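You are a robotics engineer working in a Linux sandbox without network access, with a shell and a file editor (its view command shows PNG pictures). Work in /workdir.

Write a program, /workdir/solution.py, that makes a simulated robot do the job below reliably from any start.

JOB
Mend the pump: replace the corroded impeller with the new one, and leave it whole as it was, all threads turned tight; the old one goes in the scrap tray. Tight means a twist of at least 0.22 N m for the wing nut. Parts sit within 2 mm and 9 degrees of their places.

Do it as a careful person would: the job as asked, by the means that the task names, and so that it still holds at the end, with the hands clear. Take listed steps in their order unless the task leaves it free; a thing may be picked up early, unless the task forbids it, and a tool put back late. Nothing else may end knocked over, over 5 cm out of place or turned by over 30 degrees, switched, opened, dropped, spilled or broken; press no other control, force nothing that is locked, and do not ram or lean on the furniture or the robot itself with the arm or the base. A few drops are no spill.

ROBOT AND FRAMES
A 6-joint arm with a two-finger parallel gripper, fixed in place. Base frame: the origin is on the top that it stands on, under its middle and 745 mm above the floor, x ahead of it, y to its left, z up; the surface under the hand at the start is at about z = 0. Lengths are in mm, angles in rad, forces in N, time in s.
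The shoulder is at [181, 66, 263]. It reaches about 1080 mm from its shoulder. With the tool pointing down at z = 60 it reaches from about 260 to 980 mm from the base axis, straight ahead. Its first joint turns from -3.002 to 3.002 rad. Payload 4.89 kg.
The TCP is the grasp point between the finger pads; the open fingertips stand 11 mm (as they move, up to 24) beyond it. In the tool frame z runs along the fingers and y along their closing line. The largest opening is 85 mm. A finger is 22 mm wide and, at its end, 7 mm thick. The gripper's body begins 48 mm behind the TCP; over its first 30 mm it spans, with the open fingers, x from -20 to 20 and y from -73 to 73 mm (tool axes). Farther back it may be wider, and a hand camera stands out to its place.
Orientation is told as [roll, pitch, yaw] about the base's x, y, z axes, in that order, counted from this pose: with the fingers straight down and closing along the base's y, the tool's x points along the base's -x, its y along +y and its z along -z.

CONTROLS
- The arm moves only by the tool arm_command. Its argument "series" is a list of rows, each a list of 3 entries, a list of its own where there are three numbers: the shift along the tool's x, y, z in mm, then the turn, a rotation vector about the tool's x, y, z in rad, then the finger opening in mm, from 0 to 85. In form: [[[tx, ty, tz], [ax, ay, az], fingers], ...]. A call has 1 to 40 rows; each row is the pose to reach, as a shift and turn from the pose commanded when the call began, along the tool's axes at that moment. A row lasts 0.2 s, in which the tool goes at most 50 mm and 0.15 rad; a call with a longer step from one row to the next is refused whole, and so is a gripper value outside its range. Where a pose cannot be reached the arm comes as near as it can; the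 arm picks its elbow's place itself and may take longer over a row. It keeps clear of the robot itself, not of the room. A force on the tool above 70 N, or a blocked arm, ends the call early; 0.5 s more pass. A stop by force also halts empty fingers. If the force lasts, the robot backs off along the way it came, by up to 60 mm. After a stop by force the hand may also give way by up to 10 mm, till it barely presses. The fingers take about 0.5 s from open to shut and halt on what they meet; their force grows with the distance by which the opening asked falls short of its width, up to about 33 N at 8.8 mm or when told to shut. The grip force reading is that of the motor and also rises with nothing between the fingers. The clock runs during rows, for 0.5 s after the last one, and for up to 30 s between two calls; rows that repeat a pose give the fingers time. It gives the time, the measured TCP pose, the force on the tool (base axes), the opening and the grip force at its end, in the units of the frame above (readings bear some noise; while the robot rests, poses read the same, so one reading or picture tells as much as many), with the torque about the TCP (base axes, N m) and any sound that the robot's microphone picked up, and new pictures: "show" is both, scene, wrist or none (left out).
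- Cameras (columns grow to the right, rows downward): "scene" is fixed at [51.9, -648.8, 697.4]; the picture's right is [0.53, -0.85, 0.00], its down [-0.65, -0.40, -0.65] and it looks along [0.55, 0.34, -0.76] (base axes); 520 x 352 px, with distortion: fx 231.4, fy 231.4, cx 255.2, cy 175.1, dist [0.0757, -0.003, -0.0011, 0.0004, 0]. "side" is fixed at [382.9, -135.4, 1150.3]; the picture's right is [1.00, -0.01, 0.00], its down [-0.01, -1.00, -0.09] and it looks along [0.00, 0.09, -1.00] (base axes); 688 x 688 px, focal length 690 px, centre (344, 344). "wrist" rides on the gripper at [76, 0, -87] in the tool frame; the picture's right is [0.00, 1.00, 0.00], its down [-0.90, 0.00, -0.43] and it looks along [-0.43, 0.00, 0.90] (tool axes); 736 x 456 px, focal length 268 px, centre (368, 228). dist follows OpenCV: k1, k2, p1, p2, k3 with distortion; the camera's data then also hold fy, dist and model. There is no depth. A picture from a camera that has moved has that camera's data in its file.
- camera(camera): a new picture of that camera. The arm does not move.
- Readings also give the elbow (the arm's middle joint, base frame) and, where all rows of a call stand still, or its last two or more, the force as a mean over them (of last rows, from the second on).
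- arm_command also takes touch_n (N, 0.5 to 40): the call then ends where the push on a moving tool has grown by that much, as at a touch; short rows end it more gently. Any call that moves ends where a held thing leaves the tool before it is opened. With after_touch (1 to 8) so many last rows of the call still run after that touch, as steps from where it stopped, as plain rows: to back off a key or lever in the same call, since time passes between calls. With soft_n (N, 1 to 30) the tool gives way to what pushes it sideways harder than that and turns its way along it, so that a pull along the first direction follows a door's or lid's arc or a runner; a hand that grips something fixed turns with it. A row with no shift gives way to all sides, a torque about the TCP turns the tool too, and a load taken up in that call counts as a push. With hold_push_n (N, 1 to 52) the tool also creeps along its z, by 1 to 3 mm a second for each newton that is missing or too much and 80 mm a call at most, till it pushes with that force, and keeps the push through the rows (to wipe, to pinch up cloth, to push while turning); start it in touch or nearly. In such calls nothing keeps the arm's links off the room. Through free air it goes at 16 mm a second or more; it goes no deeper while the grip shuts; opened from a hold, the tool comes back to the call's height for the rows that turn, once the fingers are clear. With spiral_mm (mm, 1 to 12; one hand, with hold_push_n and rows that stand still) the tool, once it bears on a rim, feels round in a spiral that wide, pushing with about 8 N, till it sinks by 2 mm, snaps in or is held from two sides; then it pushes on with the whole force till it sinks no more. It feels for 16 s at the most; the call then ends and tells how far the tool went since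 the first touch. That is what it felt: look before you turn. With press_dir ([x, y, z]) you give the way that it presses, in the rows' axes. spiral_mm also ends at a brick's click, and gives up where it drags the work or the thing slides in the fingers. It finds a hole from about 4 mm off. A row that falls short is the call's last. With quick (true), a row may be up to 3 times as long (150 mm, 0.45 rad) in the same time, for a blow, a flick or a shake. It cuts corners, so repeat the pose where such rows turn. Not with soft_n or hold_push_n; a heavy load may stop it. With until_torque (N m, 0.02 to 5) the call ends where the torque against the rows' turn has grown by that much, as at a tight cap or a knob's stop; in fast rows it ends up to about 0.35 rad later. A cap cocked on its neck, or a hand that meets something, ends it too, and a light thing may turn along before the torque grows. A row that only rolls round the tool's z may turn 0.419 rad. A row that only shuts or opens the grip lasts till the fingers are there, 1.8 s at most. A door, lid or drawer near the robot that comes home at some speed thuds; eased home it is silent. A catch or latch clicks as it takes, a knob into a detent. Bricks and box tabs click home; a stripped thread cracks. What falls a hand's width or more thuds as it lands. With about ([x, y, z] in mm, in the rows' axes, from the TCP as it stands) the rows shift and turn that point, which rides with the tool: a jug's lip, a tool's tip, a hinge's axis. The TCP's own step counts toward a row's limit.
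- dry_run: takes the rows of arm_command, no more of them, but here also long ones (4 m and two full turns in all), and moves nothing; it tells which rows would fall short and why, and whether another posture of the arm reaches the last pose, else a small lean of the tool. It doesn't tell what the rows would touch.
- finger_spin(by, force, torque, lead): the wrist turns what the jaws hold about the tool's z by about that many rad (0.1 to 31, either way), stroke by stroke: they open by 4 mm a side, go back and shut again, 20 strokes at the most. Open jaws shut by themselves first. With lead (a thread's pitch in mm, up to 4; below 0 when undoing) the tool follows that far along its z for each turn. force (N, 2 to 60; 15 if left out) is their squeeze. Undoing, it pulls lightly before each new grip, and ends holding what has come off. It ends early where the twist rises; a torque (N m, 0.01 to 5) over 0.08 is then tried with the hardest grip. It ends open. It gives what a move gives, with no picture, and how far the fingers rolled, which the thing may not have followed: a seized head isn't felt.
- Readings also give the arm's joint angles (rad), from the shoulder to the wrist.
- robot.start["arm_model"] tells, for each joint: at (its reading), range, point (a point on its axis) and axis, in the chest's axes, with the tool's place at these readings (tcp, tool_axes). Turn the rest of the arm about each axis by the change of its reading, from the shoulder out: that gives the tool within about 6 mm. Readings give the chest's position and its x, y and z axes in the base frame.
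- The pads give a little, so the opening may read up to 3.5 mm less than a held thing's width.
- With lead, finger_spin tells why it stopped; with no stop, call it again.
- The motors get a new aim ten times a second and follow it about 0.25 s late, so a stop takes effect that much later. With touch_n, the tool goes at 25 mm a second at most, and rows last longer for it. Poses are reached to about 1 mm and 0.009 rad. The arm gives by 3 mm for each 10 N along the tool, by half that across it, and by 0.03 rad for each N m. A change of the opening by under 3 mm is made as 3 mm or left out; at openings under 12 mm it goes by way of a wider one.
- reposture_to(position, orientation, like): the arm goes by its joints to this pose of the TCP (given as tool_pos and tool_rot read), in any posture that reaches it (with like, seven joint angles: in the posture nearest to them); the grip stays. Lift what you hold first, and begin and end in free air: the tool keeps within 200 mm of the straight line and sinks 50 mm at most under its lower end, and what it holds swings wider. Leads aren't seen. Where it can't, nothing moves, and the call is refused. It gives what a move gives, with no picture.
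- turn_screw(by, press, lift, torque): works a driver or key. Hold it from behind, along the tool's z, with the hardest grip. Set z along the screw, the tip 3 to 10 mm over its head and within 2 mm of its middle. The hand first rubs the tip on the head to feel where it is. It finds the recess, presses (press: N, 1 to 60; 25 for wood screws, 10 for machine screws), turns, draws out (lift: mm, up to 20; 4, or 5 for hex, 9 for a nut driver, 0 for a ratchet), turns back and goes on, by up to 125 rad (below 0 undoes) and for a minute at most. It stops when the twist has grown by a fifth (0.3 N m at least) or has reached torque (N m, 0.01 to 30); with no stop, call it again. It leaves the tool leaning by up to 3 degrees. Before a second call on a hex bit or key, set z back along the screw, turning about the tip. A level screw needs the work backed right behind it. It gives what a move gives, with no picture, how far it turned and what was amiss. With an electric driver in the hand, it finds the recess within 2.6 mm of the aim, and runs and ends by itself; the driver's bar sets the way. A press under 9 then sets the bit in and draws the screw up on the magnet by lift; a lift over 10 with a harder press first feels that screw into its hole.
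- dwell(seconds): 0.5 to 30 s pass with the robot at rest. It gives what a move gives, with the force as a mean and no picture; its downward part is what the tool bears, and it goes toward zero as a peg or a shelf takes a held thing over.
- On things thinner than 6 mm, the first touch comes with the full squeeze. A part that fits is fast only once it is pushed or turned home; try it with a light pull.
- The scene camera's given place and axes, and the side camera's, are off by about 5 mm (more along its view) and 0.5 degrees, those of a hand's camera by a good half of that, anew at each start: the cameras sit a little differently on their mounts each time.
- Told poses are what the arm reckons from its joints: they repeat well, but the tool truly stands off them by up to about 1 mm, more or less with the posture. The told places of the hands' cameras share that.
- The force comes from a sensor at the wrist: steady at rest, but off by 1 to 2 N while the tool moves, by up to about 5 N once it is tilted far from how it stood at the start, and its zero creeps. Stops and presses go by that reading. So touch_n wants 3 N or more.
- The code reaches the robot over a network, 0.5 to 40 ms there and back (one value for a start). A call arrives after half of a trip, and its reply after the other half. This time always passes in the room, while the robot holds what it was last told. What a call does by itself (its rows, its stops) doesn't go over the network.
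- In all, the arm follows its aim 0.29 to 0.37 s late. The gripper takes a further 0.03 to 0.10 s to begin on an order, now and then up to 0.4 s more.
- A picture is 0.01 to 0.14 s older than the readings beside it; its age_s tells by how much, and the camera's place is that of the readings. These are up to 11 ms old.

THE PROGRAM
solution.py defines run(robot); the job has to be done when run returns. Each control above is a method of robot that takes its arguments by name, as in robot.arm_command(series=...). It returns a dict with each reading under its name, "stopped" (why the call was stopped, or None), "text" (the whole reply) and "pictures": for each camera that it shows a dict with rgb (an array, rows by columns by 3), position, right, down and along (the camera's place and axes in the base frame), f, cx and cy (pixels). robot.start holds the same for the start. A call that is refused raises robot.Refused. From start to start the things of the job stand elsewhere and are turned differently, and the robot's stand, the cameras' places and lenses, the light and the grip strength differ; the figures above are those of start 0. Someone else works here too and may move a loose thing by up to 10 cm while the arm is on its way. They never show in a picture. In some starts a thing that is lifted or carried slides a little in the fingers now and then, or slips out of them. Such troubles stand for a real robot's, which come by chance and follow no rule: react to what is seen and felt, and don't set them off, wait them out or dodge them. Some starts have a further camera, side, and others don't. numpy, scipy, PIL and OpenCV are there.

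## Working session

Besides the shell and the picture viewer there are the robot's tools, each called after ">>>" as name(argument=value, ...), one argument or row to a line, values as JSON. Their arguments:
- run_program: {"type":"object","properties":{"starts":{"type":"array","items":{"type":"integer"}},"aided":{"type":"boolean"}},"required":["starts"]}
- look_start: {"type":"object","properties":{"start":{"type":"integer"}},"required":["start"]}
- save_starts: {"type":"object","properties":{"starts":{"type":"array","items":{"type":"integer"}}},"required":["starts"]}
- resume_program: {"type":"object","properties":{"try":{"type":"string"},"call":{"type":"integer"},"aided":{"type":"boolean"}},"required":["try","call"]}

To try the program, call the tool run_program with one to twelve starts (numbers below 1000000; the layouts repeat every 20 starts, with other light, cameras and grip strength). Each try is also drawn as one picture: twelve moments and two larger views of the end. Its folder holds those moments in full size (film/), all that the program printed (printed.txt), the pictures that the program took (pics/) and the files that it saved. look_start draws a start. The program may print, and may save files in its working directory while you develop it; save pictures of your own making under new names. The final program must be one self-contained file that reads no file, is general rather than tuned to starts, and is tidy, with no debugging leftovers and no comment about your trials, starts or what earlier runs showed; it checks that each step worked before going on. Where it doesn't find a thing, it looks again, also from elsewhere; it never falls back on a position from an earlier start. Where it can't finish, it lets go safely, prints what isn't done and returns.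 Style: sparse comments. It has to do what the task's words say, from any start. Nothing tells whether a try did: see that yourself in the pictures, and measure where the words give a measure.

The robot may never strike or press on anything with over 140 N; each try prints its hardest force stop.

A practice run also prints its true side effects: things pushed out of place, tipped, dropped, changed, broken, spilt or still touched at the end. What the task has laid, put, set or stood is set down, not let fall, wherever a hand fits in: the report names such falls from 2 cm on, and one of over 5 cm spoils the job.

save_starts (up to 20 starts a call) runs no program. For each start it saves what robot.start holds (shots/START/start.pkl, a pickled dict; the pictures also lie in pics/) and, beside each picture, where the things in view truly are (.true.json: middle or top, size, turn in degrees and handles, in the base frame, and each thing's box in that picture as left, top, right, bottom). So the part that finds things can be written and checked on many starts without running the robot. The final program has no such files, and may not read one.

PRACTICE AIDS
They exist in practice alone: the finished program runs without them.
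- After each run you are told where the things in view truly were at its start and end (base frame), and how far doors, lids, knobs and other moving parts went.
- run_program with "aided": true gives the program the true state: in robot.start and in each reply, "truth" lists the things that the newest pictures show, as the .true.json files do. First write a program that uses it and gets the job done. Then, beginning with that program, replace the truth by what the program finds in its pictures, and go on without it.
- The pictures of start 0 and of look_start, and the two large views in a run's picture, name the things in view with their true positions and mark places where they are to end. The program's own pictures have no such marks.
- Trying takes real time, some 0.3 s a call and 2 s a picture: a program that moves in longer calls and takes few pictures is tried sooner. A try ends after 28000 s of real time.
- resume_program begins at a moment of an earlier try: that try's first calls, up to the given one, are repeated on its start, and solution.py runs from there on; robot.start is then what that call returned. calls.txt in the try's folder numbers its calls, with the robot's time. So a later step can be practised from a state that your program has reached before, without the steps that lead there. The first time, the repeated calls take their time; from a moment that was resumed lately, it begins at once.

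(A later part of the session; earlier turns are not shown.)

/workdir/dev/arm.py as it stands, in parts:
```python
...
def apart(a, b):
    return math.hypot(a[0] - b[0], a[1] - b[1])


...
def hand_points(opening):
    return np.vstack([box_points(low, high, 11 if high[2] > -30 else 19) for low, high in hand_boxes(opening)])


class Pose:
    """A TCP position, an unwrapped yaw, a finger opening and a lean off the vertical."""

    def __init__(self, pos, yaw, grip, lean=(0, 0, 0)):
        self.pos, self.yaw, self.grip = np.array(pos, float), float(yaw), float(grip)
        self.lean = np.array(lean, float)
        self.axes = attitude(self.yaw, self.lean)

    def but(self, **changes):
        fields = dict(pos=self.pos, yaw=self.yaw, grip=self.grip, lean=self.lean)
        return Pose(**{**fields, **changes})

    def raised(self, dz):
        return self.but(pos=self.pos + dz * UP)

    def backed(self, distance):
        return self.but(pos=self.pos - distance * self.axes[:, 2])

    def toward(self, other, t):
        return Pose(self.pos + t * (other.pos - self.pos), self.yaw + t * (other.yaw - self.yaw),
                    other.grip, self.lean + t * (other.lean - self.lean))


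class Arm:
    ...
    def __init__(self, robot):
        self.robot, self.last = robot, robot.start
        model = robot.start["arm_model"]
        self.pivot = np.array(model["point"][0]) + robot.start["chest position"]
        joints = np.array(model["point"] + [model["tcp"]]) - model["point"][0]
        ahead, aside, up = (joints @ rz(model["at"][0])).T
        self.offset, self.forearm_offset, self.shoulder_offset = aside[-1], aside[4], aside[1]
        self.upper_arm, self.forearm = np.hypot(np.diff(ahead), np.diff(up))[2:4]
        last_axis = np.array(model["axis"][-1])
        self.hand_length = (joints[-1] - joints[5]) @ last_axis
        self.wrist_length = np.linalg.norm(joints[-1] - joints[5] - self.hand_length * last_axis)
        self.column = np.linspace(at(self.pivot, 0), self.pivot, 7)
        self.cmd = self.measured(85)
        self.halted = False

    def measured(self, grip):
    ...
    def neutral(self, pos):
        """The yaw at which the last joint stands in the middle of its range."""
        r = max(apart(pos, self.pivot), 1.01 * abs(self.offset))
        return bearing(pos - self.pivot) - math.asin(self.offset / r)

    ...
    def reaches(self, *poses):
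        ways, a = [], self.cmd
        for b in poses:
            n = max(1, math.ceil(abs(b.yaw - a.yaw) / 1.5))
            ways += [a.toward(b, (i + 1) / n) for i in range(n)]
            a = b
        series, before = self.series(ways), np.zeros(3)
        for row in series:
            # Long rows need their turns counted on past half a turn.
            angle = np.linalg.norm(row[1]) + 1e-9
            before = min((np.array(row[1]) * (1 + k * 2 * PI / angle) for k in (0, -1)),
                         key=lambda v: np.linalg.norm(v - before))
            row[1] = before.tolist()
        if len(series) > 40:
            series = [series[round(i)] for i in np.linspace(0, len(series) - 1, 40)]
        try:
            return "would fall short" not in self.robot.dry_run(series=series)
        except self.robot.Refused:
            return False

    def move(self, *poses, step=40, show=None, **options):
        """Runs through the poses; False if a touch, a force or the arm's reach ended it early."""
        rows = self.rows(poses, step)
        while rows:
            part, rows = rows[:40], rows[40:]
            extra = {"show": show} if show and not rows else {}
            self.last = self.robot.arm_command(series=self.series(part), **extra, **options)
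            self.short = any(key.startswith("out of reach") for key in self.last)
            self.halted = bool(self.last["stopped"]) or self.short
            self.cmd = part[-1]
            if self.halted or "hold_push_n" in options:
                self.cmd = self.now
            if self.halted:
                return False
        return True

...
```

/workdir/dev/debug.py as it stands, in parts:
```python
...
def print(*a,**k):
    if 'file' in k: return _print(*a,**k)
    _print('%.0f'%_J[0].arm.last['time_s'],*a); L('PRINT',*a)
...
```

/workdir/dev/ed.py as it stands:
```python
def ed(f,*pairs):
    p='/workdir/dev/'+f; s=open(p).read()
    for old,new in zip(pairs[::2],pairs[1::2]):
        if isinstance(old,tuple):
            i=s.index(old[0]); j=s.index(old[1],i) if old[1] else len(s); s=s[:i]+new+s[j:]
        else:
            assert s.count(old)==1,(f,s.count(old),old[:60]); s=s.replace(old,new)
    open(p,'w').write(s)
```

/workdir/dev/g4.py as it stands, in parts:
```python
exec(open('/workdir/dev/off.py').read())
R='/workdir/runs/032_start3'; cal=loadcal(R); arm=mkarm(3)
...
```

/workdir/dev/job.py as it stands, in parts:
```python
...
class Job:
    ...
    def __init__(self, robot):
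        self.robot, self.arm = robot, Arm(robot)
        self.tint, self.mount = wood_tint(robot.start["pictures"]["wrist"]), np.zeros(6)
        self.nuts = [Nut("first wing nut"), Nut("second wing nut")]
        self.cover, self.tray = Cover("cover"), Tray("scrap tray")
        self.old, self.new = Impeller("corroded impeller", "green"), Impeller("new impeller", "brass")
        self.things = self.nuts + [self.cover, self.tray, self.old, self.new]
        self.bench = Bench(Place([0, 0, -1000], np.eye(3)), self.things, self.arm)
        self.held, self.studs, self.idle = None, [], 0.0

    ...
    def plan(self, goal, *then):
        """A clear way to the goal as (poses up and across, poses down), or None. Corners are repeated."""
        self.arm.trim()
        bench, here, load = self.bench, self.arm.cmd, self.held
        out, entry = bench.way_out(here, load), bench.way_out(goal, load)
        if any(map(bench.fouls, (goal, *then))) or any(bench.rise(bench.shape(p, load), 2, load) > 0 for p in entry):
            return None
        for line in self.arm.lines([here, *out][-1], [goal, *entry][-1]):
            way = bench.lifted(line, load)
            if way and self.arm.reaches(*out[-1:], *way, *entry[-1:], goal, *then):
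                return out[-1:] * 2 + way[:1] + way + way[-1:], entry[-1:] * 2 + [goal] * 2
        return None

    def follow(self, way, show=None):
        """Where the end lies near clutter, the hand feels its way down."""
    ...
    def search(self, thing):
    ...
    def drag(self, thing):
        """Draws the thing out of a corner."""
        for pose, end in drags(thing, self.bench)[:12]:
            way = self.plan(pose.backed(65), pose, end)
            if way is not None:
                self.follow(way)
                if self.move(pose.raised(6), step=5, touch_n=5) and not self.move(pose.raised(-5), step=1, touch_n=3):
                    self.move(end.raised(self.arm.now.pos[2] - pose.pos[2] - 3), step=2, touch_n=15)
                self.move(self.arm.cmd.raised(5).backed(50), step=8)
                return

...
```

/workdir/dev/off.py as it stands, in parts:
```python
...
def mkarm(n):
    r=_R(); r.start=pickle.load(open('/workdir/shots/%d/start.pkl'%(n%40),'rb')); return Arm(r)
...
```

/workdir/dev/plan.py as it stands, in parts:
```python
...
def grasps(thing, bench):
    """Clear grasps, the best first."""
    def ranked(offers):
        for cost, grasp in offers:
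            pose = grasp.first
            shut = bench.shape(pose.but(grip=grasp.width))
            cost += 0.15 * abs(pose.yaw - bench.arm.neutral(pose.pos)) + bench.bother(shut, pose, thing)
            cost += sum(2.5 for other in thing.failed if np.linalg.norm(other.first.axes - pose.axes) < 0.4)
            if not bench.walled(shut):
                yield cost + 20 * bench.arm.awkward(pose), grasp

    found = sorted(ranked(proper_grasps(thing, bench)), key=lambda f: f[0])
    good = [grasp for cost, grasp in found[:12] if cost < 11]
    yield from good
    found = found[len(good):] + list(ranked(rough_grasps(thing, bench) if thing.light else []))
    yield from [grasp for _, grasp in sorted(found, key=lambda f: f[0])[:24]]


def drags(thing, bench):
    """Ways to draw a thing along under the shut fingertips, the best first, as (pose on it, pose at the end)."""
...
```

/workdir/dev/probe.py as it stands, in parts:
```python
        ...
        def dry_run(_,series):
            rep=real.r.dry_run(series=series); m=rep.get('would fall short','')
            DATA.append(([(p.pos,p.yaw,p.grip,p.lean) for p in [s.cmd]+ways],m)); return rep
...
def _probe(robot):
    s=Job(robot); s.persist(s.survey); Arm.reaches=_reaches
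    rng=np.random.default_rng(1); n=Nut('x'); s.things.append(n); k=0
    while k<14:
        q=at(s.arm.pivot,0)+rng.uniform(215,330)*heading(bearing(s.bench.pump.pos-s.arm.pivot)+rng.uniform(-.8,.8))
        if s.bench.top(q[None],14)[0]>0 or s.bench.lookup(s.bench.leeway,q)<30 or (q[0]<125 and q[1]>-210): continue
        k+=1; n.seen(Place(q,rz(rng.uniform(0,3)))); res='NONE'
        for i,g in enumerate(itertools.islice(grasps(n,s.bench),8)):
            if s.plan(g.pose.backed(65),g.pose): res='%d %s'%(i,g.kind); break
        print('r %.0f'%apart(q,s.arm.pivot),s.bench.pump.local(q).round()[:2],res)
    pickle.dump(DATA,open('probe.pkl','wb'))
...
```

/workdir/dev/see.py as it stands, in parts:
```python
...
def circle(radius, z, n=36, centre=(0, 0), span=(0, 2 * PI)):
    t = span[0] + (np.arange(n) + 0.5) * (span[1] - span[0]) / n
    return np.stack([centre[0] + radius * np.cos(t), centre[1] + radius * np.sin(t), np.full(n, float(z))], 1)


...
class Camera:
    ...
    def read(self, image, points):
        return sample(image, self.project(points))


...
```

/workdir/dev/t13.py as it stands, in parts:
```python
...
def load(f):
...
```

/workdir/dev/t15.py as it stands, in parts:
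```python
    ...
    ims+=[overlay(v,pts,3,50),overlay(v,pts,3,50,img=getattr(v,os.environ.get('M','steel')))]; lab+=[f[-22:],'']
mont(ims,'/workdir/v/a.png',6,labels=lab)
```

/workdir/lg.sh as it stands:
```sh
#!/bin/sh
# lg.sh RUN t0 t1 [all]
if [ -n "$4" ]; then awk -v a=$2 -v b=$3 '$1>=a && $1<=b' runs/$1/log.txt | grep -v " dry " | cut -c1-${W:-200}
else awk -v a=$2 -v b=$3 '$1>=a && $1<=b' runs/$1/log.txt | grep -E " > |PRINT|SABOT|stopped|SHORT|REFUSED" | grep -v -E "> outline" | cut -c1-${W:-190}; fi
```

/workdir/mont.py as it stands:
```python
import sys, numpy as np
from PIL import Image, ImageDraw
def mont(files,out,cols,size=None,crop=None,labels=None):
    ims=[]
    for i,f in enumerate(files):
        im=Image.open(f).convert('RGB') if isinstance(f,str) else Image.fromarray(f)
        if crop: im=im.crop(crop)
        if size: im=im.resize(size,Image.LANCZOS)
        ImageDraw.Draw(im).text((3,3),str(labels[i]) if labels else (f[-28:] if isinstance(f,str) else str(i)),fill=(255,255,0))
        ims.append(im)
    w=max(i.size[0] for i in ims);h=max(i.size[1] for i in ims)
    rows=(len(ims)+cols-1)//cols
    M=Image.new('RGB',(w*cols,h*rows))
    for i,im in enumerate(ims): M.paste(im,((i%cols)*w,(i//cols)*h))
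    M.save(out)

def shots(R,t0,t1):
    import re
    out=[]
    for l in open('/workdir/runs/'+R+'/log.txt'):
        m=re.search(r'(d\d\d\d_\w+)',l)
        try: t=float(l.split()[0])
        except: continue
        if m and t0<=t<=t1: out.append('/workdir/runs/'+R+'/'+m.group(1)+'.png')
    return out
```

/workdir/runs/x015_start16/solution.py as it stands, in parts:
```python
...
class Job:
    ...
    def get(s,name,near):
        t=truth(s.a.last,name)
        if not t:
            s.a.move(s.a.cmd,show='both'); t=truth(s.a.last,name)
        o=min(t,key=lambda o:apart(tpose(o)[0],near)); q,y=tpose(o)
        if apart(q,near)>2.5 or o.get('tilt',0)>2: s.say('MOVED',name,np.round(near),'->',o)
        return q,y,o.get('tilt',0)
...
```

```bash
cd /workdir/dev; cat > g5.py <<'EOF'
exec(open('/workdir/dev/off.py').read())
import re
arm=mkarm(3); G=[];B=[];why=collections.Counter()
for R in glob.glob('/workdir/runs/033_*'):
    arm=mkarm(int(R.split('start')[1]))
    for poses,m in pickle.load(open(R+'/probe.pkl','rb')):
        ps=[Pose(*p) for p in poses]
        k=re.search(r'\(row (\d+): ([^;]*);',m)
        if len(ps)>41: continue
        if k: i=int(k.group(1)); why[k.group(2)]+=1; B.append((arm,ps[i],k.group(2),i,len(ps)-1,m)); G+=[(arm,p) for p in ps[1:i]]
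        else: G+=[(arm,p) for p in ps[1:]]
print(why,len(G),len(B)); pickle.dump(([ (g[1].pos,g[1].yaw,g[1].grip,g[1].lean) for g in G],[(g[1].pos,g[1].yaw,g[1].grip,g[1].lean) for g in B]),open('/tmp/gb.pkl','wb'))
def feat(arm,p):
    body=arm.body(p); hand=p.pos + hand_points(round(p.grip))[::3] @ p.axes.T
    return [apart(body[0],arm.pivot),body[0][2],np.linalg.norm(body[5]-arm.pivot),cdist(body[:6],arm.column).min(),cdist(hand,body[17:]).min(),cdist(body[:6],body[17:26]).min(),np.linalg.norm(p.lean),p.yaw-arm.neutral(p.pos)]
FG=np.array([feat(*g[:2]) for g in G]); FB=np.array([feat(*g[:2]) for g in B])
print('good pct',np.percentile(FG,[0,1,5,50],axis=0)); print('bad pct',np.percentile(FB,[5,25,50,75,95,100],axis=0))
print(collections.Counter(b[4]-b[3] for b in B))
for b,f in list(zip(B,FB))[::len(B)//25]: print(b[3],b[4],b[1].pos.round(),f,b[5][b[5].index('short by'):][:60])
import matplotlib; matplotlib.use('Agg'); import matplotlib.pyplot as plt
EOF
python3 g5.py 2>&1 | tail -50
```

```text
Counter({"the arm would meet the robot's body": 696}) 8765 696
good pct [[253.95 144.09 149.71 149.71 142.66 138.3    0.    -2.49]
 [265.82 303.68 164.74 164.74 162.66 152.72   0.    -1.87]
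 [277.57 360.87 191.85 191.85 177.52 177.54   0.    -1.57]
 [369.18 501.94 341.6  341.6  275.54 297.52   0.     0.21]]
bad pct [[275.13 240.57 144.01 144.01 156.21 132.79   0.    -1.5 ]
 [288.08 319.11 176.72 176.72 178.34 164.21   0.    -0.47]
 [308.16 343.65 213.66 213.66 197.04 195.95   0.     0.31]
 [346.36 453.34 290.09 290.09 235.86 259.17   0.26   1.65]
 [376.36 531.94 356.17 356.17 286.35 306.86   0.52   2.69]
 [415.73 561.94 390.66 390.66 330.17 329.35   0.63   2.91]]
Counter({0: 114, 2: 87, 3: 86, 4: 74, 7: 56, 5: 47, 6: 45, 8: 42, 9: 33, 1: 24, 11: 21, 12: 21, 10: 15, 13: 14, 15: 6, 14: 6, 16: 4, 17: 1})
9 11 [ 186. -226.  115.] [288.84 349.32 192.38 192.38 157.05 177.98   0.26  -0.62] short by 5.0 mm and 0.017 rad; no clear posture reaches the 
17 21 [ 174. -242.   87.] [288.69 325.7  175.   175.   191.87 162.53   0.17   2.57] short by 29.0 mm and 0.262 rad; no clear posture reaches the
15 15 [ 238. -191.   27.] [279.89 237.05 154.65 154.65 176.37 143.02   0.52   2.04] short by 62.0 mm and 0.0 rad; another posture of the arm rea
13 22 [  89. -357.  216.] [358.56 458.08 303.37 303.37 275.05 269.07   0.     1.98] short by 14.0 mm and 0.105 rad; no clear posture reaches the
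8 14 [  82. -324.  143.] [325.19 385.16 230.97 230.97 211.03 210.68   0.    -0.3 ] short by 11.0 mm and 0.017 rad; no clear posture reaches the
19 21 [ 167. -235.   94.] [354.17 303.39 256.89 256.89 219.1  232.85   0.52   2.9 ] short by 15.0 mm and 0.07 rad; no clear posture reaches the 
9 11 [ 120. -254.  110.] [308.16 343.65 200.49 200.49 196.62 184.81   0.26   1.35] short by 9.0 mm and 0.035 rad; no clear posture reaches the 
17 20 [ 116. -260.   90.] [293.32 329.79 177.3  177.3  197.76 164.74   0.13  -2.08] short by 4.0 mm and 0.017 rad; no clear posture reaches the 
9 18 [  43. -280.  132.] [280.97 374.45 184.2  184.2  190.   171.11   0.    -0.69] short by 36.0 mm and 0.0 rad; no clear posture reaches the l
16 17 [ 203. -201.   84.] [341.3  293.39 240.4  240.4  175.61 218.72   0.52  -0.23] short by 41.0 mm and 0.0 rad; no clear posture reaches the l
10 10 [ 211. -165.   32.] [276.47 265.4  147.64 147.64 152.6  136.28   0.26   0.01] short by 46.0 mm and 0.0 rad; no clear posture reaches the l
15 19 [ 196. -242.   87.] [307.37 311.   198.02 198.02 182.84 182.73   0.39  -0.89] short by 6.0 mm and 0.017 rad; no clear posture reaches the 
11 11 [ 140. -266.   27.] [278.2  268.79 144.01 144.01 161.19 132.79   0.     0.3 ] short by 27.0 mm and 0.0 rad; no clear posture reaches the l
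18 18 [ 140. -266.   27.] [278.2  268.79 144.01 144.01 169.84 132.79   0.     1.5 ] short by 38.0 mm and 0.0 rad; no clear posture reaches the l
10 18 [  60. -317.  147.] [316.81 388.87 225.65 225.65 201.68 206.14   0.    -0.32] short by 33.0 mm and 0.122 rad; no clear posture reaches the
10 18 [  86. -369.  320.] [369.97 561.94 386.3  386.3  276.39 326.49   0.    -0.33] short by 7.0 mm and 0.105 rad; no clear posture reaches the 
8 12 [  65. -281.  148.] [280.54 389.85 193.75 193.75 193.57 179.18   0.    -0.8 ] short by 5.0 mm and 0.07 rad; no clear posture reaches the l
15 18 [ 113. -275.   93.] [290.67 331.81 178.41 178.41 209.84 165.83   0.17   1.57] short by 3.0 mm and 0.017 rad; no clear posture reaches the 
10 15 [  76. -282.  116.] [296.56 352.73 196.53 196.53 201.57 181.51   0.21  -1.13] short by 0.0 mm and 0.244 rad; no clear posture reaches the 
10 23 [  80. -375.  320.] [375.04 561.94 389.76 389.76 282.56 328.76   0.     0.41] short by 12.0 mm and 0.105 rad; no clear posture reaches the
9 12 [  73. -280.   90.] [307.71 329.76 194.97 194.97 186.1  180.2    0.13  -0.03] short by 21.0 mm and 0.14 rad; no clear posture reaches the 
11 20 [  88. -351.  287.] [351.74 529.07 348.49 348.49 248.35 301.93   0.     0.06] short by 6.0 mm and 0.035 rad; no clear posture reaches the 
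9 11 [ 106. -291.   90.] [346.39 323.63 238.88 238.88 204.83 217.46   0.26  -0.17] short by 0.0 mm and 0.157 rad; no clear posture reaches the 
17 21 [  97. -309.   89.] [346.36 327.44 235.49 235.49 214.84 214.57   0.17  -0.16] short by 19.0 mm and 0.14 rad; no clear posture reaches the 
8 10 [  60. -302.  124.] [301.6  365.74 198.84 198.84 225.72 183.46   0.     1.35] short by 34.0 mm and 0.122 rad; no clear posture reaches the
11 18 [  88. -362.  287.] [362.29 529.35 356.17 356.17 256.52 306.86   0.    -0.12] short by 13.0 mm and 0.087 rad; no clear posture reaches the
Traceback (most recent call last):
  File "/workdir/dev/g5.py", line 20, in <module>
    import matplotlib; matplotlib.use('Agg'); import matplotlib.pyplot as plt
    ^^^^^^^^^^^^^^^^^
ModuleNotFoundError: No module named 'matplotlib'
```

```bash
cd /workdir/dev; sed -i '$d' g5.py; sed -i '/^print(.good pct/,$d' g5.py; cat >> g5.py <<'EOF'
def img(fx,fy,rx,ry,name):
    im=np.full((450,450,3),255,np.uint8)
    for S,c,r in ((G,(0,170,0),1),(B,(255,0,0),2)):
        for g in S[::2 if S is G else 1]:
            body=g[0].body(g[1]); x,y=fx(g[0],g[1],body),fy(g[0],g[1],body)
            cv2.circle(im,(int((x-rx[0])/(rx[1]-rx[0])*450),int(450-(y-ry[0])/(ry[1]-ry[0])*450)),r,c,-1)
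    cv2.putText(im,'%s x%s y%s'%(name,rx,ry),(3,440),0,.42,(0,0,0)); cv2.rectangle(im,(0,0),(449,449),(0,0,0)); return im
j1=lambda a,p,b:a.neutral(b[0])
mont([img(j1,lambda a,p,b:b[0][2],(-2.6,0.4),(100,600),'j1 vs wristz'),img(j1,lambda a,p,b:apart(b[0],a.pivot),(-2.6,0.4),(200,500),'j1 vs r'),
 img(lambda a,p,b:apart(b[0],a.pivot),lambda a,p,b:b[0][2],(200,500),(100,600),'r vs z'),
 img(j1,lambda a,p,b:cdist(b[:6],a.column).min(),(-2.6,0.4),(100,400),'j1 vs col')],'/workdir/v/a.png',4)
print(arm.offset,arm.forearm_offset,arm.shoulder_offset,arm.upper_arm,arm.forearm,arm.wrist_length, arm.robot.start['arm_model']['range'], arm.robot.start['pictures']['scene']['position'])
EOF
python3 g5.py
```

```text
Counter({"the arm would meet the robot's body": 696}) 8765 696
134.1087096055823 6.988207081229041 137.9868109597459 425.0516569522457 392.0426888051945 99.98714508725098 [[-2.96706, 2.96706], [-1.65806, 1.95477], [0.0, 0.0], [0.03491, 2.86234], [-1.15192, 4.76475], [-2.96706, 2.96706], [-3.05433, 3.05433]] [  52.3 -500.4  857.4]
```

View /workdir/v/a.png

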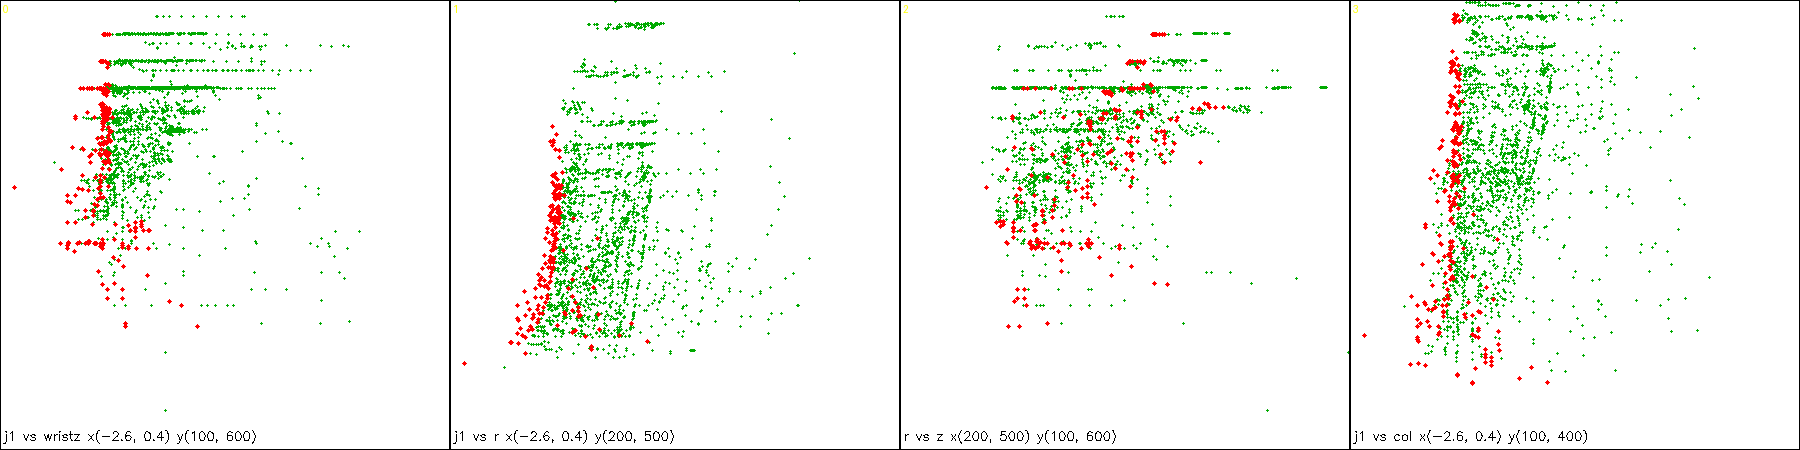

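```bash
cd /workdir/dev; python3 - <<'EOF'
exec(open('/workdir/dev/off.py').read())
for n in range(20):
    s=pickle.load(open('/workdir/shots/%d/start.pkl'%n,'rb')); print(n,np.round(s['pictures']['scene']['position']),'side' in s['pictures'],end=' | ')
from mont import mont
mont(['/workdir/runs/033_start3/film/'+sorted(os.listdir('/workdir/runs/033_start3/film'))[0],'/workdir/runs/033_start9/film/'+sorted(os.listdir('/workdir/runs/033_start9/film'))[-1]],'/workdir/v/a.png',2)
EOF
```

```text
0 [  52. -649.  697.] True | 1 [ 220. -646.  696.] True | 2 [ 400. -499.  857.] True | 3 [  52. -500.  857.] True | 4 [ 401. -648.  698.] True | 5 [ 222. -650.  857.] True | 6 [  50. -648.  857.] True | 7 [  50. -649.  857.] True | 8 [ 222. -500.  857.] True | 9 [ 222. -499.  858.] True | 10 [ 400. -648.  697.] True | 11 [ 400. -498.  697.] True | 12 [ 399. -499.  857.] True | 13 [ 398. -650.  697.] True | 14 [  51. -498.  697.] True | 15 [  52. -651.  857.] True | 16 [ 398. -500.  697.] True | 17 [ 399. -648.  857.] True | 18 [ 222. -500.  857.] True | 19 [ 220. -647.  698.] True | 
```

View /workdir/v/a.png

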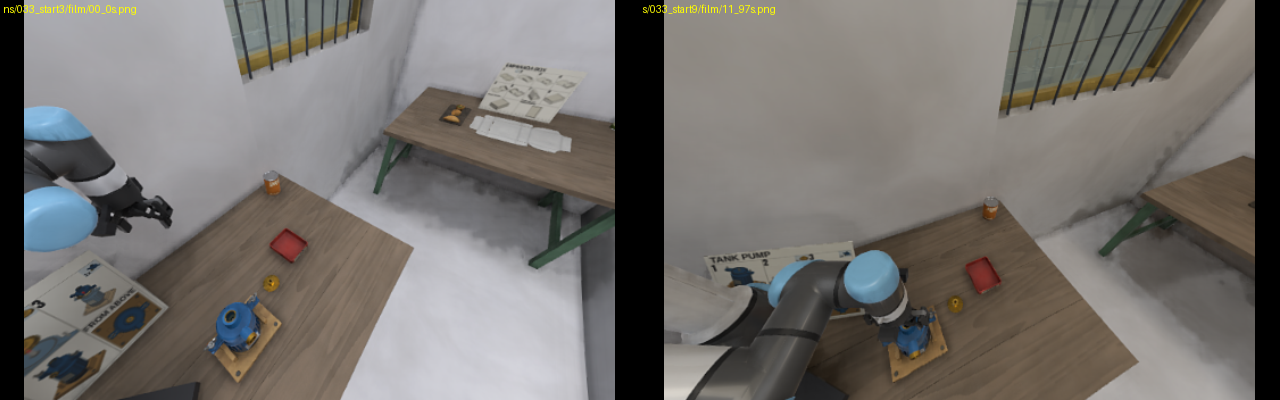

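```bash
cd /workdir/dev; python3 - <<'EOF'
import pickle,glob,re,collections
c=collections.Counter()
for R in glob.glob('/workdir/runs/033_*'):
    for poses,m in pickle.load(open(R+'/probe.pkl','rb')):
        if m: c[re.sub(r'[-\d.]+','N',m[m.index('rad;'):])[:200]]+=1
for k,v in c.most_common(): print(v,k)
EOF
cat > /tmp/x.py <<'EOF'
import sys; sys.path.insert(0,'/workdir/dev')
from ed import ed
ed('arm.py',
'''        try:
            return "would fall short" not in self.robot.dry_run(series=series)
        except self.robot.Refused:
            return False
''','''        try:
            objection = self.robot.dry_run(series=series).get("would fall short", "")
        except self.robot.Refused as refusal:
            objection = str(refusal)
        self.hopeless = "no clear posture" in objection
        return not objection
''',
'''        self.halted = False
''','''        self.halted = self.hopeless = False
''',
'''            self.short = any(key.startswith("out of reach") for key in self.last)
            self.halted = bool(self.last["stopped"]) or self.short
''','''            self.halted = bool(self.last["stopped"]) or any(key.startswith("out of reach") for key in self.last)
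''')
ed('job.py',
'''                return out[-1:] * 2 + way[:1] + way + way[-1:], entry[-1:] * 2 + [goal] * 2
''','''                return out[-1:] * 2 + way[:1] + way + way[-1:], entry[-1:] * 2 + [goal] * 2
            if way and self.arm.hopeless:
                break
''',
'drags(thing, self.bench)[:12]','drags(thing, self.bench)[:60]')
ed('plan.py','key=lambda f: f[0])[:24]]','key=lambda f: f[0])[:100]]')
ed('probe.py','grasps(n,s.bench),8)','grasps(n,s.bench),100)')
EOF
python3 /tmp/x.py; grep -n "\.short" *.py | head -3; cd ..; ./build.sh debug.py probe.py
```

```text
468 rad; no clear posture reaches the last pose from here; it does with the tool turned by [N, N, N] rad about the base axes)
204 rad; no clear posture reaches the last pose from here)
24 rad; another posture of the arm reaches the last pose)
2060 ../solution.py
```

>>> run_program(
  starts=[3,9],
  aided=true,
)

```text
start 3: the program ran to its end; ended at 148 s after 483 calls; force stops 0; side effects: none; picture: runs/034_start3/film.png
truly, at the start (base frame, mm): new impeller middle [410.0, -390.0, 13.0], turned -150.0 degrees; pump cover middle [245.0, -320.0, 176.0], turned -45.0 degrees; wing nut middle [208.0, -262.0, 171.0], turned -45.0 degrees; wing nut middle [304.0, -358.0, 171.0], turned -45.0 degrees; corroded impeller middle [256.0, -310.0, 165.0], turned -45.0 degrees; scrap tray inside top [559.0, -467.0, 4.0], turned -45.0 degrees; pump leaflet middle [280.0, 164.0, 133.0], turned -39.0 degrees
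truly, at the end (base frame, mm): new impeller middle [410.0, -390.0, 13.0], turned -150.0 degrees; pump cover middle [245.0, -320.0, 176.0], turned -45.0 degrees; wing nut middle [208.0, -262.0, 171.0], turned -45.0 degrees; wing nut middle [304.0, -358.0, 171.0], turned -45.0 degrees; corroded impeller middle [256.0, -310.0, 165.0], turned -45.0 degrees; scrap tray inside top [559.0, -467.0, 4.0], turned -45.0 degrees; scrap tray middle [559.0, -467.0, 14.0], turned -45.0 degrees
35 r 274 [-117.  212.] 2 firm
35 r 264 [-105.  159.] 0 firm
35 r 278 [-202. -150.] NONE
35 r 277 [-113.  -51.] 20 rough
35 r 250 [-118.    8.] 43 rough
35 r 261 [-157.  -87.] 36 rough
35 r 301 [-104.  -83.] 0 firm
35 r 328 [-72. 243.] 0 plain
35 r 277 [-125.  -71.] 34 rough
35 r 228 [-129.   75.] 0 firm
35 r 285 [-100.  204.] 0 plain
35 r 222 [-135.   82.] 0 firm
35 r 283 [-124.  -81.] 6 firm
35 r 302 [-144. -133.] 47 firm

start 9: the program ran to its end; ended at 105 s after 143 calls; force stops 0; side effects: none; picture: runs/034_start9/film.png
truly, at the start (base frame, mm): new impeller middle [481.0, -398.0, 13.0], turned 55.0 degrees; pump cover middle [316.0, -320.0, 176.0], turned -45.0 degrees; wing nut middle [279.0, -262.0, 171.0], turned -45.0 degrees; wing nut middle [375.0, -358.0, 171.0], turned -45.0 degrees; corroded impeller middle [327.0, -310.0, 165.0], turned -45.0 degrees; scrap tray inside top [629.0, -467.0, 4.0], turned -45.0 degrees; scrap tray middle [629.0, -467.0, 14.0], turned -45.0 degrees
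truly, at the end (base frame, mm): new impeller middle [481.0, -398.0, 13.0], turned 55.0 degrees; pump cover middle [316.0, -320.0, 176.0], turned -45.0 degrees; wing nut middle [279.0, -262.0, 171.0], turned -45.0 degrees; wing nut middle [375.0, -358.0, 171.0], turned -45.0 degrees; corroded impeller middle [327.0, -310.0, 165.0], turned -45.0 degrees; scrap tray inside top [629.0, -467.0, 4.0], turned -45.0 degrees; scrap tray middle [629.0, -467.0, 14.0], turned -45.0 degrees
33 r 251 [-162.  -19.] 13 rough
33 r 262 [-146.   31.] 6 firm
33 r 302 [-106.   26.] 1 rough
33 r 306 [-125.  -86.] 0 plain
33 r 230 [-184.  -22.] 8 firm
33 r 245 [-176.  109.] 3 firm
33 r 326 [-96. 122.] 0 plain
33 r 247 [-207. -113.] 10 firm
33 r 274 [-196. -144.] 2 firm
33 r 304 [-106.   63.] 2 rough
33 r 220 [-189.   24.] 30 rough
33 r 222 [-189.   64.] 1 firm
33 r 283 [-154.  -95.] 0 plain
33 r 274 [-135.   15.] 5 firm
```

```bash
cd /workdir; W=210 ./lg.sh 032_start6 430 480 all | grep -v -E "> match|look_" | cut -c1-210 | head -16; echo; W=210 ./lg.sh 032_start6 560 745 all | grep -v -E "> match|look_|candid" | cut -c1-210 | head -24; echo; W=210 ./lg.sh 032_start9 280 460 all | grep -v -E "> match|look_|candid" | cut -c1-210 | head -40
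```

```text
 438.6 #160   > examine first wing nut [533.1, -258.4, 0.0] y92.9 t0 TRUE [533.0, -259.0, 11.0] y-87.0 t0 7.4s
 438.6 #162 fetch/take 11  [533.1, -258.4, 100.6] [0.0, 0.0, -1.52] w 22.0 F [1.28, 0.54, 0.44] Tz 0.02    d045_take
 449.6 #162   > refit first wing nut [533.8, -259.1, 0.0] y93.7 t0 TRUE [533.0, -259.0, 11.0] y-87.0 t0 0.0s
 449.6 #163 fetch/take 10 {'touch_n': 5} [533.5, -259.7, 60.4] [0.0, 0.0, -1.51] w 22.0 F [0.7, 0.6, 0.1] Tz 0.0    d046_take
 452.3 #163   > refit first wing nut None TRUE [614.0, -248.0, 11.0] y-84.0 t0 0.0s
 452.3 #164 fetch/take 6 {'touch_n': 5} [533.4, -259.2, 35.8] [0.0, 0.0, -1.51] w 22.0 F [1.2, 0.2, 0.4] Tz 0.03    d047_take
 454.2 #164   > refit first wing nut None TRUE [614.0, -248.0, 11.0] y-84.0 t0 0.0s
 454.2 #164   > grasp first wing nut PLAIN  w 4 yaw -1.51 lean [0. 0. 0.]
 454.2 #165 take/close_on 2  [533.4, -259.2, 35.8] [0.0, 0.0, -1.5] w 22.0 F [1.4, 0.5, 0.7] Tz 0.02    
 455.3 #166 take/close_on 3  [533.4, -259.2, 35.7] [0.0, 0.0, -1.5] w 0.0 F [1.4, 0.68, 0.73] Tz 0.02    
 456.7 #167 fetch/take 3  [533.4, -259.2, 35.7] [0.0, 0.0, -1.5] w 22.0 F [1.42, 0.71, 0.74] Tz 0.01    
 458.1 #168 fetch/take 1  [533.6, -259.1, 76.3] [0.0, 0.0, -1.5] w 22.0 F [1.2, 0.7, 0.5] Tz -0.01    
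 459.0 #168 PRINT Trying again: the first wing nut wasn't where it had been seen
 473.0 #174   > candidates first wing nut [[616.0, -247.0, 9.0]] 2.3s

 573.9 #213   > examine first wing nut [361.8, 30.0, 0.0] y49.2 t0 TRUE [362.0, 30.0, 11.0] y49.0 t0 8.8s
 573.9 #215 fetch/take 12  [362.2, 29.7, 307.3] [0.01, -0.0, 0.86] w 22.0 F [1.1, 0.7, -0.1] Tz 0.0    
 586.7 #216 fetch/take 40 {'touch_n': 8} [362.0, 29.6, 110.5] [0.01, 0.0, 0.86] w 22.0 F [1.3, 0.5, -0.4] Tz 0.03    
 595.3 #217 fetch/take 3 {'touch_n': 8} [362.0, 29.7, 101.0] [0.01, 0.0, 0.86] w 22.0 F [1.0, 0.7, 0.2] Tz 0.02    d063_take
 596.5 #217   > refit first wing nut [362.1, 30.3, 0.0] y47.7 t0 TRUE [362.0, 30.0, 11.0] y49.0 t0 0.1s
 596.5 #218 fetch/take 10 {'touch_n': 5} [361.9, 29.7, 87.1] [0.01, 0.0, 0.84] w 22.0 F [1.1, 0.8, -0.3] Tz 0.01 stopped in row 5: the force on the tool changed by as much as was aske   d064_take
 598.2 #218   > refit first wing nut [362.0, 30.4, 0.0] y47.6 t0 TRUE [362.0, 30.0, 11.0] y49.0 t0 0.1s
 598.2 #219 fetch/take 3  [362.0, 29.6, 87.3] [0.01, 0.0, 0.84] w 22.0 F [1.02, 0.87, -0.42] Tz 0.01    
 599.6 #220 fetch/take 1  [362.6, 29.8, 127.7] [-0.0, 0.0, 0.84] w 22.0 F [0.9, 0.5, -0.5] Tz 0.0    
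 600.4 #220 PRINT Trying again: the first wing nut wasn't where it had been seen
 634.2 #247   > examine first wing nut None TRUE [243.0, -156.0, 171.0] y-45.0 t0 5.2s
 660.2 #262   > examine first wing nut [361.6, 30.4, 0.0] y48.7 t0 TRUE [362.0, 30.0, 11.0] y49.0 t0 8.1s
 660.2 #264 fetch/take 16  [361.7, 30.4, 306.8] [0.0, 0.0, -2.29] w 22.4 F [1.1, 0.7, -0.7] Tz 0.0    
 673.2 #265 fetch/take 40 {'touch_n': 8} [362.0, 30.2, 110.4] [0.0, 0.0, -2.29] w 22.0 F [1.3, 0.4, -0.7] Tz 0.01    
 681.8 #266 fetch/take 3 {'touch_n': 8} [362.0, 29.8, 100.8] [0.0, 0.0, -2.29] w 22.0 F [1.0, 0.3, -0.3] Tz 0.01    d074_take
 683.0 #266   > refit first wing nut [361.9, 30.1, 0.0] y48.3 t0 TRUE [362.0, 30.0, 11.0] y49.0 t0 0.0s
 683.0 #267 fetch/take 10 {'touch_n': 5} [362.0, 30.0, 82.6] [0.0, 0.0, -2.29] w 22.4 F [1.5, 0.7, -0.2] Tz 0.03 stopped in row 7: the force on the tool changed by as much as was aske   d075_take
 684.9 #267   > refit first wing nut [361.7, 30.1, 0.0] y48.1 t0 TRUE [362.0, 30.0, 11.0] y49.0 t0 0.0s
 684.9 #268 fetch/take 3  [362.0, 29.9, 82.7] [0.0, 0.0, -2.29] w 22.4 F [1.38, 0.71, -0.11] Tz 0.03    
 686.2 #269 fetch/take 2  [361.6, 29.8, 122.6] [0.0, 0.0, -2.29] w 22.4 F [1.8, 0.9, -1.3] Tz 0.0    
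 687.2 #269 PRINT Trying again: the first wing nut wasn't where it had been seen
 723.3 #283   > examine first wing nut [361.8, 30.3, 0.0] y48.6 t0 TRUE [362.0, 30.0, 11.0] y49.0 t0 7.2s
 723.3 #285 fetch/take 29  [393.4, 2.5, 87.7] [0.0, 0.52, -0.72] w 46.4 F [0.5, 0.6, -0.7] Tz 0.08    d082_take
 737.8 #285   > refit first wing nut [361.6, 30.0, 0.0] y49.0 t0 TRUE [362.0, 30.0, 11.0] y49.0 t0 0.0s

 290.2 #104   > examine second wing nut [464.4, -200.0, 0.0] y132.7 t0 TRUE [464.0, -200.0, 11.0] y-47.0 t0 11.2s
 290.2 #106 fetch/take 17  [464.6, -199.8, 100.8] [-0.0, 0.0, -0.83] w 21.9 F [-0.15, -0.52, -0.24] Tz -0.01    d028_take
 306.8 #106   > refit second wing nut [464.5, -200.0, 0.0] y132.6 t0 TRUE [464.0, -200.0, 11.0] y-47.0 t0 0.1s
 306.8 #107 fetch/take 10 {'touch_n': 5} [464.4, -199.6, 61.2] [-0.0, 0.0, -0.83] w 21.9 F [0.0, -0.5, 0.4] Tz 0.0    d029_take
 309.5 #107   > refit second wing nut None TRUE [372.0, -165.0, 11.0] y-45.0 t0 0.1s
 309.5 #108 fetch/take 6 {'touch_n': 5} [464.2, -199.4, 35.9] [-0.0, 0.0, -0.83] w 21.9 F [0.2, -0.5, 0.6] Tz 0.01    d030_take
 311.5 #108   > refit second wing nut None TRUE [372.0, -165.0, 11.0] y-45.0 t0 0.1s
 311.5 #108   > grasp second wing nut PLAIN  w 4 yaw -0.83 lean [0. 0. 0.]
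 311.5 #109 take/close_on 2  [464.8, -200.5, 36.0] [-0.0, 0.0, -0.83] w 21.9 F [0.4, -0.5, 0.3] Tz 0.0    
 312.7 #110 take/close_on 3  [464.8, -200.5, 36.0] [-0.0, 0.0, -0.83] w 0.0 F [0.33, -0.41, 0.28] Tz 0.0    
 314.1 #111 fetch/take 3  [464.8, -200.5, 36.0] [-0.0, 0.0, -0.83] w 21.9 F [0.31, -0.37, 0.27] Tz 0.0    
 315.6 #112 fetch/take 1  [464.7, -200.3, 76.4] [-0.0, 0.0, -0.83] w 21.9 F [0.1, -0.3, 0.2] Tz -0.01    
 316.4 #112 PRINT Trying again: the second wing nut wasn't where it had been seen
 347.1 #124   > examine second wing nut [372.1, -165.2, 0.0] y134.7 t0 TRUE [372.0, -165.0, 11.0] y-45.0 t0 10.3s
 347.1 #126 fetch/take 17  [371.5, -165.5, 100.9] [-0.0, 0.0, -0.79] w 21.9 F [0.09, -0.5, -0.1] Tz 0.0    d037_take
 362.7 #126   > refit second wing nut [372.4, -165.7, 0.0] y135.4 t0 TRUE [372.0, -165.0, 11.0] y-45.0 t0 0.1s
 362.7 #127 fetch/take 10 {'touch_n': 5} [372.7, -166.5, 63.3] [-0.0, 0.0, -0.78] w 21.9 F [0.1, -0.7, 0.0] Tz 0.01 stopped in row 10: the force on the tool changed by as much as was ask   d038_take
 365.6 #127   > refit second wing nut [372.3, -165.1, 0.0] y135.0 t0 TRUE [372.0, -165.0, 11.0] y-45.0 t0 0.0s
 365.6 #128 fetch/take 3  [372.7, -166.4, 63.3] [-0.0, 0.0, -0.78] w 21.9 F [0.26, -0.62, 0.06] Tz 0.0    
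 366.9 #129 fetch/take 1  [372.1, -166.1, 103.2] [-0.0, 0.0, -0.78] w 21.9 F [0.2, -0.7, -0.3] Tz 0.0    
 367.7 #129 PRINT Trying again: the second wing nut wasn't where it had been seen
 403.7 #141   > examine second wing nut [372.4, -165.4, 0.0] y134.6 t0 TRUE [372.0, -165.0, 11.0] y-45.0 t0 9.0s
 403.7 #143 fetch/take 25  [371.9, -165.9, 92.2] [0.0, -0.0, -0.5] w 27.5 F [0.07, -0.41, 0.16] Tz 0.0    d045_take
 419.3 #143   > refit second wing nut [372.7, -165.3, 0.0] y134.2 t0 TRUE [372.0, -165.0, 11.0] y-45.0 t0 0.0s
 419.3 #144 fetch/take 10 {'touch_n': 5} [372.7, -165.4, 52.0] [0.0, -0.0, -0.5] w 27.5 F [0.0, 0.1, 0.7] Tz 0.01    d046_take
 422.0 #145 fetch/take 6 {'touch_n': 5} [372.8, -165.6, 27.1] [0.0, -0.0, -0.5] w 27.5 F [-0.3, 0.1, 0.6] Tz 0.01    d047_take
 423.9 #145   > grasp second wing nut FIRM  w 15 yaw -0.50 lean [0. 0. 0.]
 423.9 #146 take/close_on 2  [372.9, -165.6, 27.1] [0.0, -0.0, -0.5] w 27.5 F [-0.2, -0.2, 0.5] Tz 0.02    
 425.0 #147 take/close_on 3  [372.9, -165.6, 27.0] [0.0, -0.0, -0.5] w 13.9 F [-0.28, -0.23, 0.37] Tz 0.01    
 426.4 #147   > hold second wing nut in hand [ 0.4 -0.  27. ] 0.0s
 426.4 #148 fetch/lift 3  [373.0, -165.6, 35.0] [0.0, -0.0, -0.5] w 13.9 F [-0.2, -0.3, 0.0] Tz 0.0    
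 427.6 #148   > spots second wing nut [[403.0, -82.0, 0.0], [447.0, -102.0, 0.0], [487.0, -130.0, 0.0]] 0.1s
 427.6 #150 park/set_down 10  [402.9, -82.0, 47.2] [0.0, 0.0, -0.63] w 13.9 F [0.5, -0.9, 0.6] Tz 0.0    
 430.7 #151 park/set_down 18 {'touch_n': 3} [403.3, -82.0, 26.4] [-0.0, -0.0, -0.63] w 13.9 F [0.2, -0.4, 1.0] Tz 0.01 stopped in row 12: the force on the tool changed by as much as was ask   
 433.7 #152 set_down/release 3  [403.3, -82.0, 26.4] [-0.0, -0.0, -0.63] w 32.0 F [-0.17, -0.35, 0.19] Tz 0.01    
 435.1 #153 park/set_down 6  [403.5, -81.7, 61.3] [-0.0, -0.0, -0.63] w 32.0 F [0.0, -0.4, -0.1] Tz -0.01    
 436.9 #155 fetch/take 9  [403.5, -81.7, 101.1] [0.0, 0.0, -0.93] w 21.9 F [0.02, -0.22, -0.04] Tz 0.0    d048_take
 440.4 #155   > refit second wing nut None TRUE [402.0, -82.0, 11.0] y-57.0 t0 0.0s
 440.4 #156 fetch/take 3  [403.5, -81.7, 101.1] [0.0, 0.0, -0.93] w 21.9 F [-0.06, -0.24, 0.01] Tz 0.0    
 441.8 #157 fetch/take 1  [403.2, -81.6, 141.6] [0.0, 0.0, -0.93] w 21.9 F [0.0, -0.5, -0.2] Tz 0.01    
```

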